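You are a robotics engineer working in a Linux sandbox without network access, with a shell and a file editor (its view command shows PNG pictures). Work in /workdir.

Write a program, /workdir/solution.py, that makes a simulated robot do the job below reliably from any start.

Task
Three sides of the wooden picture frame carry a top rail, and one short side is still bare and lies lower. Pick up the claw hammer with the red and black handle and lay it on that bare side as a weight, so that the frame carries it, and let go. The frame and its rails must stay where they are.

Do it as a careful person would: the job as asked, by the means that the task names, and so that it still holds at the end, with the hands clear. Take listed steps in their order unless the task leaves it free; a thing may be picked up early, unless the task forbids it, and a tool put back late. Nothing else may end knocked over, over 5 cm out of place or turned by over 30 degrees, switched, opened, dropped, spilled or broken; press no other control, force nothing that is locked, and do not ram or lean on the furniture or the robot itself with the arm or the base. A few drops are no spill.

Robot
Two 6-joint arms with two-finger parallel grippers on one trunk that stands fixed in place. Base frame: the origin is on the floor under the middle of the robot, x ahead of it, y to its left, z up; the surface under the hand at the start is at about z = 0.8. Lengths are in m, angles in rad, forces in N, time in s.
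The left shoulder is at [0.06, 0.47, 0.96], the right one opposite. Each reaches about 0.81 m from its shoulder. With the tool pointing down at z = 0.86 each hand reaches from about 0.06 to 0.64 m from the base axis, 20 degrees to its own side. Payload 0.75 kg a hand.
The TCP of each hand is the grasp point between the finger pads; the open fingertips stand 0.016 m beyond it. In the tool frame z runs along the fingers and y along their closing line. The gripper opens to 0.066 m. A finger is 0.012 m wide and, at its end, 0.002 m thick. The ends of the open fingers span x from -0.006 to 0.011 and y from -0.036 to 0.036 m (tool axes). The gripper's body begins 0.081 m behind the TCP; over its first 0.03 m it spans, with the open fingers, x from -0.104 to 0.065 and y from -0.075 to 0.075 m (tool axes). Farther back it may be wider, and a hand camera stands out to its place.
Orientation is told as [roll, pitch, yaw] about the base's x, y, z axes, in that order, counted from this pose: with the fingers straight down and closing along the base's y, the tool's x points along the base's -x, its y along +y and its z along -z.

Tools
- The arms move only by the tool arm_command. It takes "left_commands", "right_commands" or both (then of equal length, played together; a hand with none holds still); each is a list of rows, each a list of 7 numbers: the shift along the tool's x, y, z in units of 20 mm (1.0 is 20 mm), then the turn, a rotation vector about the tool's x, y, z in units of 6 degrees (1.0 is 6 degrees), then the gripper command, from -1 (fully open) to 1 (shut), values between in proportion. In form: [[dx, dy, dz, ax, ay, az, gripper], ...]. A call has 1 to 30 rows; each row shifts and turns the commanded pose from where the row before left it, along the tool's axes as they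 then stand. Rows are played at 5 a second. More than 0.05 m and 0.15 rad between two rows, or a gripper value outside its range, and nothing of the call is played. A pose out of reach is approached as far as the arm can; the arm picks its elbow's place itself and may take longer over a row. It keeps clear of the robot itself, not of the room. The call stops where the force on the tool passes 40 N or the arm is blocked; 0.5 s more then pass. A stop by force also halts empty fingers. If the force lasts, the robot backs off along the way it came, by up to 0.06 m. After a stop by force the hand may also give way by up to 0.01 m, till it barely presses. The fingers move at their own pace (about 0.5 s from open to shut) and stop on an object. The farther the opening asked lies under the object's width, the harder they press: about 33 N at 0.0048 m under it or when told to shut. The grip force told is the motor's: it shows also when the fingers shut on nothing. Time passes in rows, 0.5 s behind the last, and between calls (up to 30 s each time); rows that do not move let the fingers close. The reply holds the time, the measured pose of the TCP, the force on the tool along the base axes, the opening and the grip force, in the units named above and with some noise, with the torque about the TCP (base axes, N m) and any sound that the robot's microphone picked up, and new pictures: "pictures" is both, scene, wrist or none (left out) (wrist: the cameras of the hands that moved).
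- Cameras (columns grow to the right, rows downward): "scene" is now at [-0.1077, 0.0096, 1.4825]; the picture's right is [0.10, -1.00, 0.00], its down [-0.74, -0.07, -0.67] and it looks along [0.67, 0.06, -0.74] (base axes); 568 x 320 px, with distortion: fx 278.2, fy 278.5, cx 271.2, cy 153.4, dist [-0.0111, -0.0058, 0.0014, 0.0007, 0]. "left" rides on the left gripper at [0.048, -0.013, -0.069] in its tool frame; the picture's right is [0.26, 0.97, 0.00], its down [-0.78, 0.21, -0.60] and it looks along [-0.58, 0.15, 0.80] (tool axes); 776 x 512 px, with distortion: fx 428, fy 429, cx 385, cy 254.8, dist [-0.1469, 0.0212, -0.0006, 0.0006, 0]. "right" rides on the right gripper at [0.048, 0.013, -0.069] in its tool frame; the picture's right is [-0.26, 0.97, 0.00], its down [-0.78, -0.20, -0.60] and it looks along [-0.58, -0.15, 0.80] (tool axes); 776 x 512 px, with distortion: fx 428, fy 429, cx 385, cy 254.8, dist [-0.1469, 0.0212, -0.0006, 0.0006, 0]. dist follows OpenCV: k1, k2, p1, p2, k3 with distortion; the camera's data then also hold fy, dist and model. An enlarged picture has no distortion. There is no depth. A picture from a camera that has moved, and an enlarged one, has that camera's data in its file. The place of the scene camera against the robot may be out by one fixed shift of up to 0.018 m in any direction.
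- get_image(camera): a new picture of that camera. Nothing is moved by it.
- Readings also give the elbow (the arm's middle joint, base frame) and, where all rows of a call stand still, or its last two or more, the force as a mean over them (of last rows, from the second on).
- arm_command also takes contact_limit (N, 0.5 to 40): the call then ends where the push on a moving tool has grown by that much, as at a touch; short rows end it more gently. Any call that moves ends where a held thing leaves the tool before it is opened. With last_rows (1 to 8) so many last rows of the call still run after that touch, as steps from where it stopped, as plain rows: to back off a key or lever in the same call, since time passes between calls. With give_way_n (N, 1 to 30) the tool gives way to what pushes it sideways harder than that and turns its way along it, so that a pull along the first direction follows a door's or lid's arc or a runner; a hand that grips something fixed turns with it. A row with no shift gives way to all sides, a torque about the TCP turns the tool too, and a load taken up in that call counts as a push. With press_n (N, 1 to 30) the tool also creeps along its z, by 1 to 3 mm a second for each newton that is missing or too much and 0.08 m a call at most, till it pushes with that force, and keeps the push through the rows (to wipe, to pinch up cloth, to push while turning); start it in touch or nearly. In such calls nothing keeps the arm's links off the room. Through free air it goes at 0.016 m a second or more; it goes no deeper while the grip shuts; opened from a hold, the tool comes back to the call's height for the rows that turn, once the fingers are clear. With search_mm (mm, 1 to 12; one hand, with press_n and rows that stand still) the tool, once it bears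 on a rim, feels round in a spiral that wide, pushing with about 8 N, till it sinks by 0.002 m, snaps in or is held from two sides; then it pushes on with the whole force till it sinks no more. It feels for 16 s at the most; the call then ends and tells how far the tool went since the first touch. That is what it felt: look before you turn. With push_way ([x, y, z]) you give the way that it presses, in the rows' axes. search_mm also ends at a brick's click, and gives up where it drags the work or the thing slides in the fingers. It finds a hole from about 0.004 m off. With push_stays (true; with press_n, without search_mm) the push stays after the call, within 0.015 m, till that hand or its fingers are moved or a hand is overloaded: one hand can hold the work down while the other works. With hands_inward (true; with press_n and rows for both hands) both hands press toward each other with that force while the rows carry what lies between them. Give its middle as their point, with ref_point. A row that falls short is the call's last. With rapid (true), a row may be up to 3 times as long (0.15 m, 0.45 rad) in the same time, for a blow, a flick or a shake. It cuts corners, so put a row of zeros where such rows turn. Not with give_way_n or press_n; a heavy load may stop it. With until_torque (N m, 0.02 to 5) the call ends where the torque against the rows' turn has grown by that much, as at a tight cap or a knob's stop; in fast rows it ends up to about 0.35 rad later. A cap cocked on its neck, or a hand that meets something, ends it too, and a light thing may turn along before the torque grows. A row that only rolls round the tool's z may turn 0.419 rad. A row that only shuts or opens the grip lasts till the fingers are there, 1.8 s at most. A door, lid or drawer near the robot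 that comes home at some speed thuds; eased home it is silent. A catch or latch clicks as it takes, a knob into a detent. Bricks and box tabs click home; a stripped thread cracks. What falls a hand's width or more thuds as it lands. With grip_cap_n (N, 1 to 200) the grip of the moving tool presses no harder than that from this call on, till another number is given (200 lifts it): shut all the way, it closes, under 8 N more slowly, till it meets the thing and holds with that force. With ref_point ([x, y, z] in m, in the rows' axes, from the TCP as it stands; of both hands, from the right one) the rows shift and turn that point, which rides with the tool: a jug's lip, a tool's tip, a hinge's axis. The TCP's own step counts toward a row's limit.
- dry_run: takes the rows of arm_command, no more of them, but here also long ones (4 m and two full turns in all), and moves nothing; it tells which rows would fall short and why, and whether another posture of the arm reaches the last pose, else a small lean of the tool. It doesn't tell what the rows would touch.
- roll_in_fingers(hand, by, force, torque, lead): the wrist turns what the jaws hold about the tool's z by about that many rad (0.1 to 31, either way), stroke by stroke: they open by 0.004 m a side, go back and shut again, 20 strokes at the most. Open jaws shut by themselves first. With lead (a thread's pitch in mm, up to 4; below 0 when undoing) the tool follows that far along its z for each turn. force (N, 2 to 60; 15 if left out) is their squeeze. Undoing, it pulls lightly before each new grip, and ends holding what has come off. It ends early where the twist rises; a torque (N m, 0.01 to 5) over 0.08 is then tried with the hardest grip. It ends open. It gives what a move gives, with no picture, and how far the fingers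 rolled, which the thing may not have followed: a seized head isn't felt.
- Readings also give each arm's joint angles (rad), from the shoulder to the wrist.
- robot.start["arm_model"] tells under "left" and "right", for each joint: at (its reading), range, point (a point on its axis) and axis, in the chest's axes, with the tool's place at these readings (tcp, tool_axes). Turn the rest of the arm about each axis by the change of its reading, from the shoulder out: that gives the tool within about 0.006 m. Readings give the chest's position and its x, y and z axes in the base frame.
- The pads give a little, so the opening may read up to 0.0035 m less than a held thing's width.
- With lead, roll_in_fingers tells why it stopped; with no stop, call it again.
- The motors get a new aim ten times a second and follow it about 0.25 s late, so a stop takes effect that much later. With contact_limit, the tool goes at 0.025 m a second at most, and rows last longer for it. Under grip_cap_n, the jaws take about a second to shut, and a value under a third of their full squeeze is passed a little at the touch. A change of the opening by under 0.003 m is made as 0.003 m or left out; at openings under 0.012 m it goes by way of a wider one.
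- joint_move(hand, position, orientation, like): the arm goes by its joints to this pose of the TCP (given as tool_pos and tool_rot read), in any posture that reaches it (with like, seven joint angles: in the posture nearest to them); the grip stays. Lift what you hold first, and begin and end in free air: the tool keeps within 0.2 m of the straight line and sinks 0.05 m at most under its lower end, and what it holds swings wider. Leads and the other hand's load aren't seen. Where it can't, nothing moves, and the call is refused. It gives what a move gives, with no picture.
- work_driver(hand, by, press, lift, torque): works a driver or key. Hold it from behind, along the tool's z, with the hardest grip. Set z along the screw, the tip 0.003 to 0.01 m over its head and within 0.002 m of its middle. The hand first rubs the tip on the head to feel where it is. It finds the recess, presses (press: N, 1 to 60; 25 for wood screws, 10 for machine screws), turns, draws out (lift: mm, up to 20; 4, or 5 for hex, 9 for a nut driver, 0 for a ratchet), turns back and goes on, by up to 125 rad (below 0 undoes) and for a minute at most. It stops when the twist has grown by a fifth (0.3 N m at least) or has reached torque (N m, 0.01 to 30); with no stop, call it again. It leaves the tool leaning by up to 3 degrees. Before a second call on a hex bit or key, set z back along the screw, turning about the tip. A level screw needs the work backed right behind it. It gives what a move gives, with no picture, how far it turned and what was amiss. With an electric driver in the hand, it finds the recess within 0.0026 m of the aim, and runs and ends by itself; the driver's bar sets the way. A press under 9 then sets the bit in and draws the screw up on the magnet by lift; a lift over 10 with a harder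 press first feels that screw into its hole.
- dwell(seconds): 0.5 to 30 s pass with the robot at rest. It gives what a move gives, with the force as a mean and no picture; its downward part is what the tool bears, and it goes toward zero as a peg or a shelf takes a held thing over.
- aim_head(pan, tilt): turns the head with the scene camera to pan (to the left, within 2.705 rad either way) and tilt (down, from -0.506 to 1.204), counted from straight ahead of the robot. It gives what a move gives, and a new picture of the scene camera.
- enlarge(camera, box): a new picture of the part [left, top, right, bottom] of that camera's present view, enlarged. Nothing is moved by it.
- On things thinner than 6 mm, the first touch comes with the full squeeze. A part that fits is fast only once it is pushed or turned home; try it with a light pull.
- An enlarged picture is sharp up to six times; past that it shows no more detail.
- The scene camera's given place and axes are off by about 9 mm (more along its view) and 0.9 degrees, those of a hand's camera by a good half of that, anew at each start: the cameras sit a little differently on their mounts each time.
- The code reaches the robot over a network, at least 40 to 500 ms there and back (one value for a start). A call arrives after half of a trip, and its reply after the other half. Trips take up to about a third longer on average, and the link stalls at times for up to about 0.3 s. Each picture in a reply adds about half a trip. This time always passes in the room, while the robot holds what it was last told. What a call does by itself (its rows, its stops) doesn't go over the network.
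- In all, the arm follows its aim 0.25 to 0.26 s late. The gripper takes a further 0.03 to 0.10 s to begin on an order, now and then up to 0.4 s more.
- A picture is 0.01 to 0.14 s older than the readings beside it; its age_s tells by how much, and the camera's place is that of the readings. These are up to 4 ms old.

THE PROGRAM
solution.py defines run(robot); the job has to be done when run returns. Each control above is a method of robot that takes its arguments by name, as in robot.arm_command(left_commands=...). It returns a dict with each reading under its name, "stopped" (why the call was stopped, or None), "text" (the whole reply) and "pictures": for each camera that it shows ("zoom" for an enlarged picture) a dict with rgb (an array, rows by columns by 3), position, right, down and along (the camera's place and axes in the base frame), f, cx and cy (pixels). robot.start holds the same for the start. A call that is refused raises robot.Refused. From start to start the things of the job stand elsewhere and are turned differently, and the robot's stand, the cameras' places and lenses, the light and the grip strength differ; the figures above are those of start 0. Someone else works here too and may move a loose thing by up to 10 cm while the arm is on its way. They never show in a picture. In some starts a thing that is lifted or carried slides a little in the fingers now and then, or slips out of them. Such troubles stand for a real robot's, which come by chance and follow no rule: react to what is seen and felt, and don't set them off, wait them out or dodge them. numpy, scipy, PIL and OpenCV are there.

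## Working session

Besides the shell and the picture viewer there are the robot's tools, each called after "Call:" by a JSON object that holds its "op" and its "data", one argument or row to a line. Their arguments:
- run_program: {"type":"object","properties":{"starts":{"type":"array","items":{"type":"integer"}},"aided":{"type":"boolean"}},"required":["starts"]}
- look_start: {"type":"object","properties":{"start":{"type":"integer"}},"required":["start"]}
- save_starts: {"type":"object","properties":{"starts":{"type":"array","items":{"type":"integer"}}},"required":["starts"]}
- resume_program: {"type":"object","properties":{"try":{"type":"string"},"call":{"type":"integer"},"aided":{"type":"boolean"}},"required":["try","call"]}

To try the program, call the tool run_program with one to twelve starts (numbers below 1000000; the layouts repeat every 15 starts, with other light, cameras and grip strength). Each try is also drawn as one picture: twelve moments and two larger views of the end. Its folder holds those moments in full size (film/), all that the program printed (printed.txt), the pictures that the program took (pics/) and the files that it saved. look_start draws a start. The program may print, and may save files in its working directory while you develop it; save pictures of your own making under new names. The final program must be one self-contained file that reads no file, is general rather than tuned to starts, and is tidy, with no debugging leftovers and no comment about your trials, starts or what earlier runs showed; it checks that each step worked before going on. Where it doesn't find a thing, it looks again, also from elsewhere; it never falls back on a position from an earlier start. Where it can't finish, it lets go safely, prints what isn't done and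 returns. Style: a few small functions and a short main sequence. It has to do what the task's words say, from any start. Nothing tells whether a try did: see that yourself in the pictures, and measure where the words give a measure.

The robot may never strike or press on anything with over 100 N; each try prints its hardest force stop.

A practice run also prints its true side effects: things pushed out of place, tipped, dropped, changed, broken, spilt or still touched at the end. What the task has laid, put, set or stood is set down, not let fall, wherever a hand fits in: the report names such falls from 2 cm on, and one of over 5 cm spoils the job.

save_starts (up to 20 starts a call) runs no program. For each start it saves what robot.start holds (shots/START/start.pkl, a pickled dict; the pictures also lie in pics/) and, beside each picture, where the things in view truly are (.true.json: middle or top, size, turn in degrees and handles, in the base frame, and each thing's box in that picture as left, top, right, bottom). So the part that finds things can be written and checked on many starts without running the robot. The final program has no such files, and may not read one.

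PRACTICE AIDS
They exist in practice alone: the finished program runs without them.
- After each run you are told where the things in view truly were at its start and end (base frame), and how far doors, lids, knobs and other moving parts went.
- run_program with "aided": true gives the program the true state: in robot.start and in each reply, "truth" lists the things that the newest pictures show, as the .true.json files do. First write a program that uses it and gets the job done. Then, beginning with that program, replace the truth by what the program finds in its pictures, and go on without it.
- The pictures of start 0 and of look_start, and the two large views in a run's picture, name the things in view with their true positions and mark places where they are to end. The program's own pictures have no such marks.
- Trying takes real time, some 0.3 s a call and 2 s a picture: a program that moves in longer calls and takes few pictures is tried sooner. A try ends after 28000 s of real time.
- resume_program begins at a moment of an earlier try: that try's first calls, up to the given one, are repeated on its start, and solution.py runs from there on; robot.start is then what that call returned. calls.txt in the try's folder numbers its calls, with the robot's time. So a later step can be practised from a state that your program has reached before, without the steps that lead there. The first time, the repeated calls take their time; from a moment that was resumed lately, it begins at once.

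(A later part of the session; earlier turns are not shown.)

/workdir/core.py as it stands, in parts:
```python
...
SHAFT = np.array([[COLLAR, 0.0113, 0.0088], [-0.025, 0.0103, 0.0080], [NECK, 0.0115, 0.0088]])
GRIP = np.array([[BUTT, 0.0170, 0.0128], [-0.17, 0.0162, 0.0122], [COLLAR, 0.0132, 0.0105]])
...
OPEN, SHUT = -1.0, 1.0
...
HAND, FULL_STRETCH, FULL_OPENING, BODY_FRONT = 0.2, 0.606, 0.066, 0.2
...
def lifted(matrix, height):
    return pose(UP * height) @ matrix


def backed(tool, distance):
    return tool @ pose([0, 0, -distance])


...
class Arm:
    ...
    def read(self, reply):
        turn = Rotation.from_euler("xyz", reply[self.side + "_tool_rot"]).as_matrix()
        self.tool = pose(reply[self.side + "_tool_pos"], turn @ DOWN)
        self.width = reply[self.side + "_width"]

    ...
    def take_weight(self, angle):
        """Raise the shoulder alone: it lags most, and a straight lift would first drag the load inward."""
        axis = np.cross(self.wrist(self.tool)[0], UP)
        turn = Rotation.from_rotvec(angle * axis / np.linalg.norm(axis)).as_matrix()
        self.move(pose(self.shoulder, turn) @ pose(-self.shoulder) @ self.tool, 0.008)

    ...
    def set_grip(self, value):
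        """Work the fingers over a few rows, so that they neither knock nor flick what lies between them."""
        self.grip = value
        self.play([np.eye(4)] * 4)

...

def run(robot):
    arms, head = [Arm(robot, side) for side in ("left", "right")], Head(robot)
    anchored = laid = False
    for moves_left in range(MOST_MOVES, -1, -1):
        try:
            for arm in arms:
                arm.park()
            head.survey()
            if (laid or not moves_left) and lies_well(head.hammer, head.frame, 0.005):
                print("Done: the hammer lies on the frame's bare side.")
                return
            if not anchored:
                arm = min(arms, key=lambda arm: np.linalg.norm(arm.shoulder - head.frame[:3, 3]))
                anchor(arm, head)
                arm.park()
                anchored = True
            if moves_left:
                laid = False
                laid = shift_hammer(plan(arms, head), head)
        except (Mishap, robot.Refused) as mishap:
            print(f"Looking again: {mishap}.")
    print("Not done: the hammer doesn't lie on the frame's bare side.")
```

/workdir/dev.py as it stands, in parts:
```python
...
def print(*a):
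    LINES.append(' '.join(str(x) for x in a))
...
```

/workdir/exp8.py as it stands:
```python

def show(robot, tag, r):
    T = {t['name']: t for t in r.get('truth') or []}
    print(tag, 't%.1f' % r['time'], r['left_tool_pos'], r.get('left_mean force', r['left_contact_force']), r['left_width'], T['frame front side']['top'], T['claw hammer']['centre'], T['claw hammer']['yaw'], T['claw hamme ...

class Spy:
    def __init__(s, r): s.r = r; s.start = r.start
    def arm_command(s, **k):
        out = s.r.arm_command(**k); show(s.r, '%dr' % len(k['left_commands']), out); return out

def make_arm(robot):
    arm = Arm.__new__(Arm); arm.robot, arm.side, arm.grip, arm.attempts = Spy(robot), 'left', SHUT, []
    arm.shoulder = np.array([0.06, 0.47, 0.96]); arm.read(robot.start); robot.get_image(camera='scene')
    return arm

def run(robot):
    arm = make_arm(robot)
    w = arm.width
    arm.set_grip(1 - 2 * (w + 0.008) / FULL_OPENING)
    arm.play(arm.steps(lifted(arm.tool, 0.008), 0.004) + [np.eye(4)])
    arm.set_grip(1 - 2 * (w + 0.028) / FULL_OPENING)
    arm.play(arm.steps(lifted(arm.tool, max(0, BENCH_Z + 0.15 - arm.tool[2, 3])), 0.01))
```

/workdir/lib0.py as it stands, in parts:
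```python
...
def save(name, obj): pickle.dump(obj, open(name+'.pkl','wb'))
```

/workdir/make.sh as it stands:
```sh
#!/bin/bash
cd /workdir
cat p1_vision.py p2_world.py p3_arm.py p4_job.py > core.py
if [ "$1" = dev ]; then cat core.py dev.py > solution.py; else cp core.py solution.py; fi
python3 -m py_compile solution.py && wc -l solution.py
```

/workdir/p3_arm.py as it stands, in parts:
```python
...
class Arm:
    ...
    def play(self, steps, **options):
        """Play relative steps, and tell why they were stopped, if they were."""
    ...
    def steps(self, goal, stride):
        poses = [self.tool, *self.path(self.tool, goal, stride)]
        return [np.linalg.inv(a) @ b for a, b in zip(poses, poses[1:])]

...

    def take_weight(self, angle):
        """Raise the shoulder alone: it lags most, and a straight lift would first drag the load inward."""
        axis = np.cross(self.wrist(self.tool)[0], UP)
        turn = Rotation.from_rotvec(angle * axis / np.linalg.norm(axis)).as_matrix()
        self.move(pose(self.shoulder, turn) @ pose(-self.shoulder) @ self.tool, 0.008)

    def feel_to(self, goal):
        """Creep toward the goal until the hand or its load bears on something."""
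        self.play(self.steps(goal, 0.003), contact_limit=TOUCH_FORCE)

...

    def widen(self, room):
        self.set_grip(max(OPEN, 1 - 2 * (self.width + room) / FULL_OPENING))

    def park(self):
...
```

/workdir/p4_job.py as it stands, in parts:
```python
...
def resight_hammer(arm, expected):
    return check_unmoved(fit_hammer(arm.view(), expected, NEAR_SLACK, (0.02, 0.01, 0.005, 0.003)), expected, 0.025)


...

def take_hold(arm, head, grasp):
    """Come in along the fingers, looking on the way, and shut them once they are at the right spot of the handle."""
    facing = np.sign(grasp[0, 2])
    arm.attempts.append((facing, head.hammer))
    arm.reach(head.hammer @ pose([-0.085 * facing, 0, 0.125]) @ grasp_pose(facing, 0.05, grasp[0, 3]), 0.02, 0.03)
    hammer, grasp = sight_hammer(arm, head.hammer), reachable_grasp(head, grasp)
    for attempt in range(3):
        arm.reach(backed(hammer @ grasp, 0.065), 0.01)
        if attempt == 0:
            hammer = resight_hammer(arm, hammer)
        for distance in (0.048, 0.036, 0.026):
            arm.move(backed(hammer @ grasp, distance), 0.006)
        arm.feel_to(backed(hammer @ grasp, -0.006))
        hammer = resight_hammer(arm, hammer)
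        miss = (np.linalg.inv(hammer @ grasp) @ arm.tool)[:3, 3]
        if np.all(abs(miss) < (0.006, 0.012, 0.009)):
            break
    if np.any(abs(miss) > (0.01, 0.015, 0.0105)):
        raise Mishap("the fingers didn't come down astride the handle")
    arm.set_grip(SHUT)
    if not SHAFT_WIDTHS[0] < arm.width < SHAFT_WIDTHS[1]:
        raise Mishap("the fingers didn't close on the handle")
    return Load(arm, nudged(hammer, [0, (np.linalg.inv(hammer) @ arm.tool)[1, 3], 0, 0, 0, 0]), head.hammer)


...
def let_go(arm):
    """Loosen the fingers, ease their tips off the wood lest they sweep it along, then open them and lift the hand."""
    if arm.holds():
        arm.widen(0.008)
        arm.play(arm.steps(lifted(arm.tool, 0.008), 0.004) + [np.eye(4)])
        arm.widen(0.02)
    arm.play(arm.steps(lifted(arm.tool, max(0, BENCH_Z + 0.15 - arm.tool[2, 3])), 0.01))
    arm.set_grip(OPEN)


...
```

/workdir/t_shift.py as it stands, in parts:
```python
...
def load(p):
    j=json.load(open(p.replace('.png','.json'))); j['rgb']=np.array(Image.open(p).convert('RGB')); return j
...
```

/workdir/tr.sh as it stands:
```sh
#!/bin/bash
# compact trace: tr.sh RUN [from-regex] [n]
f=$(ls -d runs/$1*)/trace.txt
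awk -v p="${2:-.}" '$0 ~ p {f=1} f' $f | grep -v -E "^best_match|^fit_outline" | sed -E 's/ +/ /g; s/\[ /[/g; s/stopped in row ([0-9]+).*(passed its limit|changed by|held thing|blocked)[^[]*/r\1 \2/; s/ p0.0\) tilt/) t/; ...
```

```bash
cd /workdir && ./tr.sh 026_start308 "plan carry left" 16; for d in runs/026_*; do echo $d; grep -A4 -E " CL " $d/trace.txt | grep -E "CL|MISS| 4r " | sed -E 's/ +/ /g; s/TRUE.*//' | cut -c1-110 | head -12; done | head -90
```

```text
plan carry left facing 1 lean 0.30 along -0.00 to (284 148 826 y-80.6 p-0.0) strain 0.440 0.440 over -0.030
 #70 t100 l 16r p [311.4 199.1 958.9] F [-8.5 9.1 -2.3] w66.0 (307 101 833 y-93.0) t 2 z[0.812, 0.854]  | err [-0.3 4.4 -1.9] [1.1 0.1 0.5] D 0.411
reachable_grasp 0.0
 #72 t103 l 9r p [314. 125.4 902.5] F [2.1 -0.8 6. ] w66.0 (307 101 833 y-93.0) t 2 z[0.812, 0.854]  | err [3.9 -3. 5.9] [-0.6 -0.5 -0.3] D 0.406
resight_hammer MISS [-0.1 5.7 -70.8]
 #74 t105 l 5r p [306.1 118.6 879.2] F [-2.3 4.1 3.5] w66.0 (307 101 833 y-93.0) t 2 z[0.812, 0.854]  | err [-1.9 -0.8 -1.4] [0.1 0.1 -0.1] D 0.402
 #75 t106 l 3r p [307.9 116.4 870.3] F [1.4 -2.8 5.8] w66.0 (307 101 833 y-93.0) t 2 z[0.812, 0.854]  | err [0.1 0.4 1.2] [-0.1 -0.1 -0.1] D 0.402
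 #76 t108 l 3r p [309.3 114. 860. ] F [3. -1. 6.] w66.0 (307 101 833 y-93.0) t 2 z[0.812, 0.854]  | err [1.7 0.9 0.5] [-0.2 -0.2 0.1] D 0.402
 #77 t111 l 11r CL p [304.6 106.1 828.3] F [-2.5 2.6 -1.2] w66.0 (307 101 833 y-93.0) t 2 z[0.812, 0.854] STOP r11 changed by
resight_hammer MISS [5.6 -2.3 4.8]
MOVED frame front side [-3. 1. 0.] since #78 at #79 ['run', 'run', 'shift_hammer', 'take_hold', 'set_grip']
MOVED long mitred railR [-4. 0. 0.] since #78 at #79 ['run', 'run', 'shift_hammer', 'take_hold', 'set_grip']
MOVED picture frame [-4. 0. 0.] since #78 at #79 ['run', 'run', 'shift_hammer', 'take_hold', 'set_grip']
MOVED long mitred rail [-3. 0. 0.] since #78 at #79 ['run', 'run', 'shift_hammer', 'take_hold', 'set_grip']
 #79 t113 l 4r p [305. 106.9 828.7] F [0.8 0.5 0.9] w20.4 (306 101 833 y-92.0) t 2 z[0.812, 0.854] 
runs/026_start301
 #16 t32 r 11r CL p [ 302.6 -310.4 821.3] F [ 0.7 -0.5 1.1] w65.3 g0 
resight_hammer MISS [-3.5 1.8 -4.3]
 #18 t35 r 4r p [ 301.3 -311.1 822.1] F [-3.4 -7.6 0.1] w23.5 g33 
 #73 t91 r 23r CL p [272.1 131. 833. ] F [-2. -3.5 -1. ] w23.5 g33 
 #74 t94 r 15r CL p [272.8 134.2 832.5] F [ 0.9 3.3 -1.5] w23.5 g33 
 #75 t96 r 4r p [272.6 133.9 832.6] F [ -4.1 -11.2 -1.1] w31.3 g0 
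 #76 t97 r 4r p [270.7 127.5 829.6] F [-3.7 -6.9 -5.1] w31.3 g0 
 #77 t100 r 4r p [270.6 127.4 830. ] F [ -4.5 -11.4 -2. ] w51.3 g0 
 #91 t130 l 11r CL p [272.8 123.6 832.9] F [-3. 1.1 -1.9] w66.0 g0 
resight_hammer MISS [-6.6 1.6 3.7]
 #97 t140 l 10r CL p [273.3 127.9 832.7] F [-2.2 0.1 -1.6] w66.0 g0 
resight_hammer MISS [-3.6 1.4 2.5]
runs/026_start302
 #16 t32 r 11r CL p [ 321.3 -399.9 823.3] F [-4.7 -0.7 1.6] w65.6 g0 
resight_hammer MISS [-5.3 -3.3 -2.3]
 #18 t34 r 4r p [ 320.8 -400.1 823.4] F [ 2.7 -1.8 2.2] w23.5 g33 
 #60 t72 r 19r CL p [340.4 102.1 839.6] F [2.8 4. 0.4] w23.5 g33 
 #61 t74 r 4r p [340. 102.1 839.7] F [-4.3 -4.8 -0.7] w31.6 g0 
 #62 t76 r 4r p [338.2 100. 839.3] F [-4.7 -6.6 -4.6] w31.6 g0 
 #63 t77 r 4r p [339.2 99.3 839.1] F [ 2.1 0.6 -3.3] w51.6 g0 
runs/026_start303
 #16 t30 r 10r CL p [401.5 -78.5 820.7] F [4.9 6.3 2.9] w65.5 g0 
resight_hammer MISS [ 0. 3.5 -1.2]
 #18 t32 r 4r p [401. -80. 820.2] F [6.4 8.9 1.7] w31.4 g33 
 #22 t39 r 13r CL p [ 320.7 -131.1 819.4] F [-1.4 -1.8 -1.6] w31.1 g33 
 #23 t41 r 4r p [ 320.5 -132.2 819.8] F [ 1.6 3.3 -0.5] w39.2 g1 
 #24 t42 r 4r p [ 319. -134.3 819.8] F [ 2.1 3.8 -6.4] w39.2 g0 
 #25 t44 r 4r p [ 318.9 -136.4 820.5] F [ 1.9 1.9 -4.6] w59.1 g0 
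 #39 t70 r 11r CL p [ 463.3 -140.7 821.1] F [6.1 7.2 2.9] w65.8 g0 
resight_hammer MISS [-4.5 4.1 -2. ]
 #41 t72 r 4r p [ 462.6 -141.7 821. ] F [6.4 4.8 0.3] w23.5 g33 
 #82 t105 r 23r CL p [272.8 133.9 842.4] F [3.3 9.1 0.7] w23.5 g33 
 #83 t106 r 4r p [271.3 131.5 841.3] F [-3.3 -6.8 -1.5] w31.4 g0 
runs/026_start304
 #16 t30 r 11r CL p [ 324.8 -317.7 819.6] F [-3.4 1.3 -1.6] w66.0 g0 
resight_hammer MISS [-3.5 0.3 -3.9]
 #18 t32 r 4r p [ 324.9 -317.6 819.7] F [ 2. -1.3 -0.5] w23.6 g31 
 #59 t63 r 23r CL p [294.6 97.1 839.4] F [-1.3 -0.9 -1.6] w23.6 g30 
 #60 t65 r 4r p [294.5 97.1 839.5] F [-0.7 -1.9 -0.3] w31.5 g0 
 #61 t67 r 4r p [293.7 93.8 839.4] F [-3.7 -7.9 -5. ] w31.5 g0 
 #62 t69 r 4r p [293.5 94. 839.7] F [-1.4 -1.1 -0.6] w51.4 g0 
 #76 t95 l 11r CL p [288.3 104.6 840.5] F [-0.1 -2.4 -3.5] w66.0 g0 
resight_hammer MISS [ 2.3 -4.9 -0.6]
 #78 t97 l 4r p [288. 106.5 840.1] F [-1.8 4.1 -0.4] w21.7 g31 
 #102 t112 l 19r CL p [280.2 154.9 834. ] F [ 0.4 -0.3 -2.4] w21.7 g31 
 #103 t114 l 4r p [280.2 155.2 834. ] F [ 0.8 -0.1 -1.1] w29.7 g0 
runs/026_start305
 #16 t29 r 11r CL p [ 319. -335.2 819. ] F [-5.8 -4.1 0. ] w66.0 g0 
resight_hammer MISS [-0.3 -3.8 -4.9]
 #18 t31 r 4r p [ 317.8 -335.8 819.7] F [-8.9 -8.2 -0.4] w23.3 g33 
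 #31 t45 r 14r CL p [ 362.4 -282.8 822.2] F [3.7 5.6 1.3] w23.6 g33 
 #32 t46 r 4r p [ 362.6 -283.5 822.7] F [1.3 1.4 0. ] w31.6 g0 
 #33 t48 r 4r p [ 359.8 -286. 823.5] F [ 3. 2.1 -7.8] w31.9 g0 
 #34 t49 r 4r p [ 359.6 -286.7 824.2] F [ 2.1 1.2 -7.5] w51.8 g0 
 #48 t73 r 11r CL p [ 360.3 -283.4 818.2] F [-4.4 -1.9 1.1] w65.6 g0 
resight_hammer MISS [ 2.5 -1.6 -7.8]
 #50 t75 r 4r p [ 360.3 -283.4 818.3] F [-2.2 -2.5 0. ] w23.5 g33 
 #100 t113 r 23r CL p [325.2 75.6 838.1] F [-3.8 -4.5 -1.8] w23.5 g33 
 #101 t114 r 4r p [325.8 73.9 837.6] F [-4.2 -9.4 -0.7] w31.4 g0 
runs/026_start306
 #16 t29 r 11r CL p [ 532.4 -232. 819.3] F [-1.4 -1.2 -0.4] w65.9 g0 
resight_hammer MISS [-2.2 -1.8 -3.3]
 #18 t31 r 4r p [ 530.7 -232.4 819.4] F [-6. -5.2 0.6] w23.8 g26 
 #22 t37 r 11r CL p [ 467.3 -246.2 819. ] F [7.1 6.4 2.8] w23.4 g26 
 #23 t39 r 4r p [ 467.9 -245.7 819.1] F [10.2 8.5 4.8] w31.7 g1 
 #24 t40 r 4r p [ 465.8 -246.7 819.2] F [ 4.3 3.6 -6.8] w31.3 g0 
 #25 t42 r 4r p [ 465.3 -247.2 819.6] F [ 0.2 0.9 -5.5] w51.1 g0 
 #39 t66 r 11r CL p [ 466. -244.6 820.8] F [1.6 0.8 1. ] w65.9 g0 
resight_hammer MISS [-4. -0.1 -2.8]
 #41 t68 r 4r p [ 466.1 -244.5 820.7] F [0.3 2.4 1.8] w23.8 g26 
 #88 t103 r 23r CL p [273.1 131.3 844.9] F [-1. -1.5 -3.1] w23.8 g26 
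 #89 t105 r 20r CL p [273.9 134.9 833.5] F [-2.3 -4.4 -2.1] w23.8 g26 
runs/026_start307
 #16 t30 r 11r CL p [ 482.7 -327.7 817.7] F [-4.9 0.6 -0.5] w66.0 g0 
resight_hammer MISS [ 2.5 2. -8.6]
 #18 t32 r 4r p [ 482.5 -328.4 817.4] F [ 8.1 -0.5 3.5] w23.6 g33 
 #30 t46 r 23r CL p [ 450. -242.9 826.6] F [-0.1 0.1 -3.6] w23.6 g33 
 #31 t48 r 4r p [ 448.7 -243. 826.2] F [ 3.2 2.8 -2.5] w31.6 g0 
 #32 t49 r 4r p [ 445.6 -244.1 826.2] F [ 6.5 2.3 -8.3] w32.0 g2 
 #33 t52 r 4r p [ 445.9 -244.1 826.6] F [-3.9 -0.8 -0.5] w51.7 g0 
 #47 t78 r 11r CL p [ 447.4 -240.4 817.2] F [3.4 0.7 1.2] w66.0 g1 
resight_hammer MISS [ 6.5 4.9 -6.5]
 #54 t89 r 11r CL p [ 448.9 -232.2 817.1] F [-3.8 -1.7 0.1] w66.0 g0 
resight_hammer MISS [-1.5 1.4 -0.1]
 #56 t91 r 4r p [ 448.7 -232.2 817.1] F [-3.9 -1.5 0.3] w22.8 g33 
runs/026_start308
 #16 t33 r 11r CL p [ 467.1 -316. 814.8] F [-3.7 -1.2 0.7] w65.6 g0 
resight_hammer MISS [ 3. -2.1 -7.8]
 #18 t35 r 4r p [ 467.5 -315.8 814.6] F [-3.1 -1.1 0.2] w23.6 g22 
```

```bash
cd /workdir && python3 - <<'E'
s=open('exp8.py').read()
s=s[:s.index('def run(robot)')]+'''def run(robot):
    arm = make_arm(robot); arm.grip = OPEN
    show(robot, 'start', {**robot.start, **{'truth': robot.get_image(camera='scene')['truth']}}) if 'left_width' in robot.start else None
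    arm.take_weight(0.012)
    arm.set_grip(SHUT)
    arm.take_weight(0.06)
'''
open('exp9.py','w').write(s)
E
cat core.py exp9.py > solution.py
```

```text
(no output)
```

Call:
{"op": "resume_program", "data": {
  "try": "runs/026_start308",
  "call": 77,
  "aided": true
}}

```text
start 308: the program ran to its end; ended at 117 s after 5 calls; force stops 0; side effects: hammer is still touched; picture: runs/027_start308/film.png
truly, at the start (base frame, m): claw hammer middle [0.458, -0.217, 0.813], turned -81.0 degrees; frame front side top [0.271, 0.216, 0.813], turned -92.0 degrees; long mitred rail middle [0.513, 0.015, 0.819], turned -2.0 degrees; picture frame middle [0.526, 0.205, 0.806], turned -90.0 degrees; sheet sander switch middle [0.531, -0.563, 0.969], slid to 0.0 (shut 0.0, open 0.01); long mitred rail middle [0.538, 0.393, 0.819], turned 177.0 degrees; front paper clamp middle [0.581, -0.46, 0.819], turned to -0.0 degrees (shut 0.0, open 70.0); sheet sander middle [0.525, -0.57, 0.883], turned 52.0 degrees; pliers middle [0.284, -0.57, 0.808], turned -52.0 degrees
truly, at the end (base frame, m): claw hammer middle [0.315, 0.19, 0.843], turned -93.0 degrees; frame front side top [0.26, 0.219, 0.813], turned -93.0 degrees; long mitred rail middle [0.499, 0.015, 0.819], turned -3.0 degrees; picture frame middle [0.514, 0.205, 0.806], turned -91.0 degrees; sheet sander switch middle [0.531, -0.563, 0.969], slid to 0.0 (shut 0.0, open 0.01); pliers middle [0.284, -0.57, 0.808], turned -52.0 degrees; rear paper clamp middle [0.469, -0.603, 0.819], turned to -0.0 degrees (shut 0.0, open 70.0); sheet sander middle [0.525, -0.57, 0.883], turned 52.0 degrees; long mitred rail middle [0.529, 0.392, 0.819], turned 176.0 degrees; front paper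 clamp middle [0.581, -0.46, 0.819], turned to -0.0 degrees (shut 0.0, open 70.0)
truly, parts that move: sheet sander switch slides from 0 (shut) to 10 (open) mm: 0 at the start, 0 to 0 on the way, 0 at the end; front paper clamp turns from 0 (shut) to 70 (open) degrees: -0 at the start, -0 to -0 on the way, -0 at the end; rear paper clamp turns from 0 (shut) to 70 (open) degrees: -0 at the start, -0 to -0 on the way, -0 at the end
start t110.8 [0.3046, 0.106, 0.8284] [-2.0, 3.5, -1.5] 0.066 [0.271, 0.216, 0.813] [0.315, 0.191, 0.833] -93.0 [0.812, 0.854]
2r t112.7 [0.3042, 0.1068, 0.8279] [-0.1, 0.2, -4.6] 0.066 [0.271, 0.216, 0.813] [0.315, 0.191, 0.833] -93.0 [0.812, 0.854]
4r t114.7 [0.306, 0.1076, 0.8282] [3.56, -2.85, -1.32] 0.0202 [0.26, 0.219, 0.813] [0.315, 0.193, 0.833] -93.0 [0.812, 0.854]
5r t116.5 [0.3063, 0.1045, 0.8401] [7.4, -8.5, -14.7] 0.0202 [0.26, 0.219, 0.813] [0.315, 0.19, 0.843] -93.0 [0.818, 0.868]
```

```bash
cd /workdir && ls runs/026_start308/pics | grep png | tr '\n' ' '; python3 - <<'E'
import pickle, numpy as np
from PIL import Image
L=pickle.load(open('/workdir/runs/026_start308/log.pkl','rb'))
ims=[e['pic']['rgb'] for e in L if e['n'] in (78,80)]
im=np.hstack(ims).astype(float); im=255*(im/255)**0.6
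Image.fromarray(im.astype(np.uint8)).save('/workdir/tmp/a.png')
E
```

```text
000_left.png 000_right.png 000_scene.png 004_scene.png 005_zoom.png 006_zoom.png 008_left.png 013_right.png 015_right.png 022_right.png 024_right.png 028_right.png 030_right.png 032_right.png 035_right.png 037_right.png 041_right.png 043_right.png 045_right.png 048_right.png 050_right.png 052_right.png 053_scene.png 054_zoom.png 055_zoom.png 057_right.png 058_zoom.png 060_right.png 061_zoom.png 064_right.png 065_zoom.png 067_right.png 080_scene.png 081_zoom.png 082_zoom.png 085_left.png 087_left.png 093_left.png 096_left.png 099_left.png 101_left.png 104_left.png 105_scene.png 106_zoom.png 107_zoom.png 109_left.png 110_zoom.png 112_left.png 113_zoom.png 116_left.png 117_zoom.png 119_left.png 131_scene.png 132_zoom.png 133_zoom.png 
```

View /workdir/tmp/a.png

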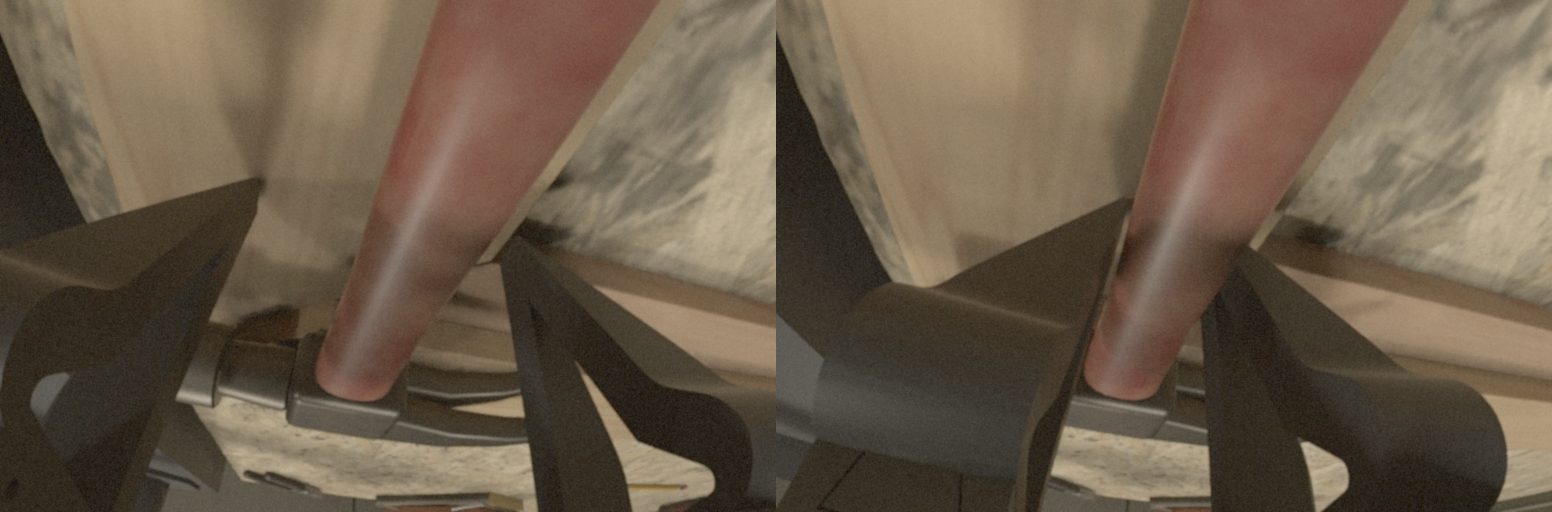

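```bash
cd /workdir && python3 - <<'E'
import glob,re,numpy as np
M=[]
for f in sorted(glob.glob('runs/0*/trace.txt')):
    run=int(f.split('/')[1][:3])
    if run<14: continue
    L=[l for l in open(f) if not l.startswith(('fit_outline','best_match','MOVED'))]
    for a,b in zip(L,L[1:]):
        if ' CL ' in a and b.startswith('resight_hammer MISS'):
            M.append([run,*map(float,re.findall(r'-?\d+\.?\d*',b.split('MISS')[1])), 'STOP' in a])
M=np.array(M); print(len(M), np.unique(M[:,0]))
for k,n in ((1,'x'),(2,'y'),(3,'z')): print(n, np.round(np.percentile(M[:,k],[0,2,10,50,90,98,100]),1))
print('stopped',M[:,4].mean(), 'abs y>6',np.mean(abs(M[:,2])>6),'>8',np.mean(abs(M[:,2])>8),'>10',np.mean(abs(M[:,2])>10))
E
grep -n "def backed" -A6 p1_vision.py; grep -n "def hammer_outline" -A32 p1_vision.py
```

```text
139 [16. 17. 18. 20. 22. 26.]
x [-19.5 -11.9  -5.2  -1.    3.5   6.7   9. ]
y [-7.2 -5.3 -3.4 -0.1  2.9  4.2  4.9]
z [-19.8 -11.2  -7.8  -2.    4.8   9.2  15.1]
stopped 0.7985611510791367 abs y>6 0.007194244604316547 >8 0.0 >10 0.0
97:def backed(tool, distance):
98-    return tool @ pose([0, 0, -distance])
99-
100-
101-def aligned(matrix, other):
102-    """The pose with its height and slope kept, at the other's spot and heading."""
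103-    return flat_pose([*other[:2, 3], matrix[2, 3]], yaw_of(other) - yaw_of(matrix)) @ pose([0, 0, 0], matrix[:3, :3])
244:def hammer_outline(eye):
245-    """Pieces (part, map, start, end, outward) of the handle's outline as seen from a point."""
246-    pieces = []
247-    for part, name, shape, count in (("shaft", "red", SHAFT, 10), ("grip", "dark", GRIP, 6)):
248-        xs = np.linspace(shape[0, 0] + 0.006, shape[-1, 0] - 0.006, count + 1)
249-        sections = np.stack([xs, np.interp(xs, shape[:, 0], shape[:, 1]), np.interp(xs, shape[:, 0], shape[:, 2])], 1)
250-        for side in (-1, 1):
251-            line = [rim_point(s, eye, side * np.arccos(min(1, 1 / np.hypot(*(eye[1:] / s[1:]))))) for s in sections]
252-            pieces += [(part, name, a, b, a * [0, 1, 1]) for a, b in zip(line, line[1:])]
253-    for part, name, section, turn, outward in (
254-            ("collar", "red", SHAFT[0] if eye[0] > COLLAR else GRIP[-1], 0, -1),
255-            ("neck", "red", SHAFT[-1] if eye[0] < NECK else CHEEK, 0, 1),
256-            ("butt", "dark", GRIP[0], 0 if eye[0] > BUTT else np.pi, -1)):
257-        line = [rim_point(section, eye, turn + t * 0.007 / section[1]) for t in (-1, -0.33, 0.33, 1)]
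258-        pieces += [(part, name, a, b, np.array([outward, 0, 0])) for a, b in zip(line, line[1:])]
259-    return pieces
260-
261-
262-def finger_outline(eye):
263-    """Pieces of the open fingers' outline."""
264-    pieces = []
265-    for (tip, root), side in itertools.product(FINGER_EDGES, (-1, 1)):
266-        line = np.linspace(tip, root, 6) * [1, side, 1]
267-        pieces += [("finger", "dark", a, b, np.array([np.sign(root[0]), 0, 0])) for a, b in zip(line, line[1:])]
268-    return pieces
269-
270-
271-def frame_pattern(x, y):
272-    """The frame about its middle."""
273-    depth = np.minimum(FRAME_LENGTH / 2 - abs(x), FRAME_WIDTH / 2 - abs(y))
274-    return [("pine", 1.0, band(depth, 0, SIDE_WIDTH)), ("pine", -0.5, band(depth, -0.03, -0.005)),
275-            ("pine", -0.5, band(depth, SIDE_WIDTH + 0.005, SIDE_WIDTH + 0.04))]
276-
```

```bash
cd /workdir && python3 - <<'E'
s=open('p3_arm.py').read()
s=s.replace('''    def widen(self, room):
        self.set_grip(max(OPEN, 1 - 2 * (self.width + room) / FULL_OPENING))
''','''    def open_to(self, width):
        self.set_grip(max(OPEN, 1 - 2 * width / FULL_OPENING))
''')
s=s.replace('''    def take_weight(self, angle):
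        """Raise the shoulder alone: it lags most, and a straight lift would first drag the load inward."""''','''    def raise_shoulder(self, angle):
        """Lift by the shoulder alone: it lags most, so a straight lift would first drag the hand inward."""''')
open('p3_arm.py','w').write(s)
s=open('p4_job.py').read()
s=s.replace('take_weight','raise_shoulder')
s=s.replace('''        arm.widen(0.008)
        arm.play(arm.steps(lifted(arm.tool, 0.008), 0.004) + [np.eye(4)])
        arm.widen(0.02)
''','''        arm.open_to(arm.width + 0.008)
        arm.raise_shoulder(0.03)
        arm.open_to(arm.width + 0.02)
''')
s=s.replace('''def take_hold(arm, head, grasp):''','''def opening_for(grasp):
    """Just enough room to pass the handle: a fingertip farther out may drop over an edge of the frame and pull it."""
    xs, half_widths, _ = np.vstack([GRIP, SHAFT]).T
    return 2 * (np.interp(grasp[0, 3], xs, half_widths) + 0.009)


def take_hold(arm, head, grasp):''')
s=s.replace('''            hammer = resight_hammer(arm, hammer)
        for distance''','''            hammer = resight_hammer(arm, hammer)
            arm.open_to(opening_for(grasp))
        for distance''')
open('p4_job.py','w').write(s)
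s=open('exp8.py').read()
s=s[:s.index('def run(robot)')]+'''def run(robot):
    arm = make_arm(robot); arm.grip = OPEN
    arm.open_to(0.04)
    arm.feel_to(backed(arm.tool, -0.033))
    arm.set_grip(SHUT)
    arm.raise_shoulder(0.06)
'''
open('exp9.py','w').write(s)
E
./make.sh; cat core.py exp9.py > solution.py
```

```text
838 solution.py
```

Call:
{"op": "resume_program", "data": {
  "try": "runs/026_start308",
  "call": 76,
  "aided": true
}}

```text
start 308: the program ran to its end; ended at 117 s after 5 calls; force stops 0; side effects: hammer is still touched; picture: runs/028_start308/film.png
truly, at the start (base frame, m): claw hammer middle [0.458, -0.217, 0.813], turned -81.0 degrees; frame front side top [0.271, 0.216, 0.813], turned -92.0 degrees; long mitred rail middle [0.513, 0.015, 0.819], turned -2.0 degrees; picture frame middle [0.526, 0.205, 0.806], turned -90.0 degrees; sheet sander switch middle [0.531, -0.563, 0.969], slid to 0.0 (shut 0.0, open 0.01); long mitred rail middle [0.538, 0.393, 0.819], turned 177.0 degrees; front paper clamp middle [0.581, -0.46, 0.819], turned to -0.0 degrees (shut 0.0, open 70.0); sheet sander middle [0.525, -0.57, 0.883], turned 52.0 degrees; pliers middle [0.284, -0.57, 0.808], turned -52.0 degrees
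truly, at the end (base frame, m): claw hammer middle [0.315, 0.19, 0.839], turned -93.0 degrees; frame front side top [0.271, 0.216, 0.813], turned -92.0 degrees; long mitred rail middle [0.513, 0.015, 0.819], turned -2.0 degrees; picture frame middle [0.526, 0.205, 0.806], turned -90.0 degrees; sheet sander switch middle [0.531, -0.563, 0.969], slid to 0.0 (shut 0.0, open 0.01); pliers middle [0.284, -0.57, 0.808], turned -52.0 degrees; rear paper clamp middle [0.469, -0.603, 0.819], turned to -0.0 degrees (shut 0.0, open 70.0); sheet sander middle [0.525, -0.57, 0.883], turned 52.0 degrees; long mitred rail middle [0.538, 0.393, 0.819], turned 177.0 degrees; front paper clamp middle [0.581, -0.46, 0.819], turned to -0.0 degrees (shut 0.0, open 70.0)
truly, parts that move: sheet sander switch slides from 0 (shut) to 10 (open) mm: 0 at the start, 0 to 0 on the way, 0 at the end; front paper clamp turns from 0 (shut) to 70 (open) degrees: -0 at the start, -0 to -0 on the way, -0 at the end; rear paper clamp turns from 0 (shut) to 70 (open) degrees: -0 at the start, -0 to -0 on the way, -0 at the end
4r t109.7 [0.3084, 0.114, 0.8591] [0.03, 0.62, 4.99] 0.04 [0.271, 0.216, 0.813] [0.315, 0.191, 0.833] -93.0 [0.812, 0.854]
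11r t113.0 [0.3065, 0.1065, 0.8287] [-3.5, 3.3, -0.8] 0.0401 [0.271, 0.216, 0.813] [0.315, 0.191, 0.833] -93.0 [0.812, 0.854]
4r t114.8 [0.3067, 0.1072, 0.8286] [-3.78, 4.73, -0.39] 0.0204 [0.271, 0.216, 0.813] [0.315, 0.191, 0.833] -92.0 [0.812, 0.854]
5r t116.6 [0.3067, 0.1066, 0.8351] [4.5, -6.1, -16.0] 0.0204 [0.271, 0.216, 0.813] [0.315, 0.19, 0.839] -93.0 [0.816, 0.861]
```

```bash
cd /workdir && ./make.sh dev
```

```text
936 solution.py
```

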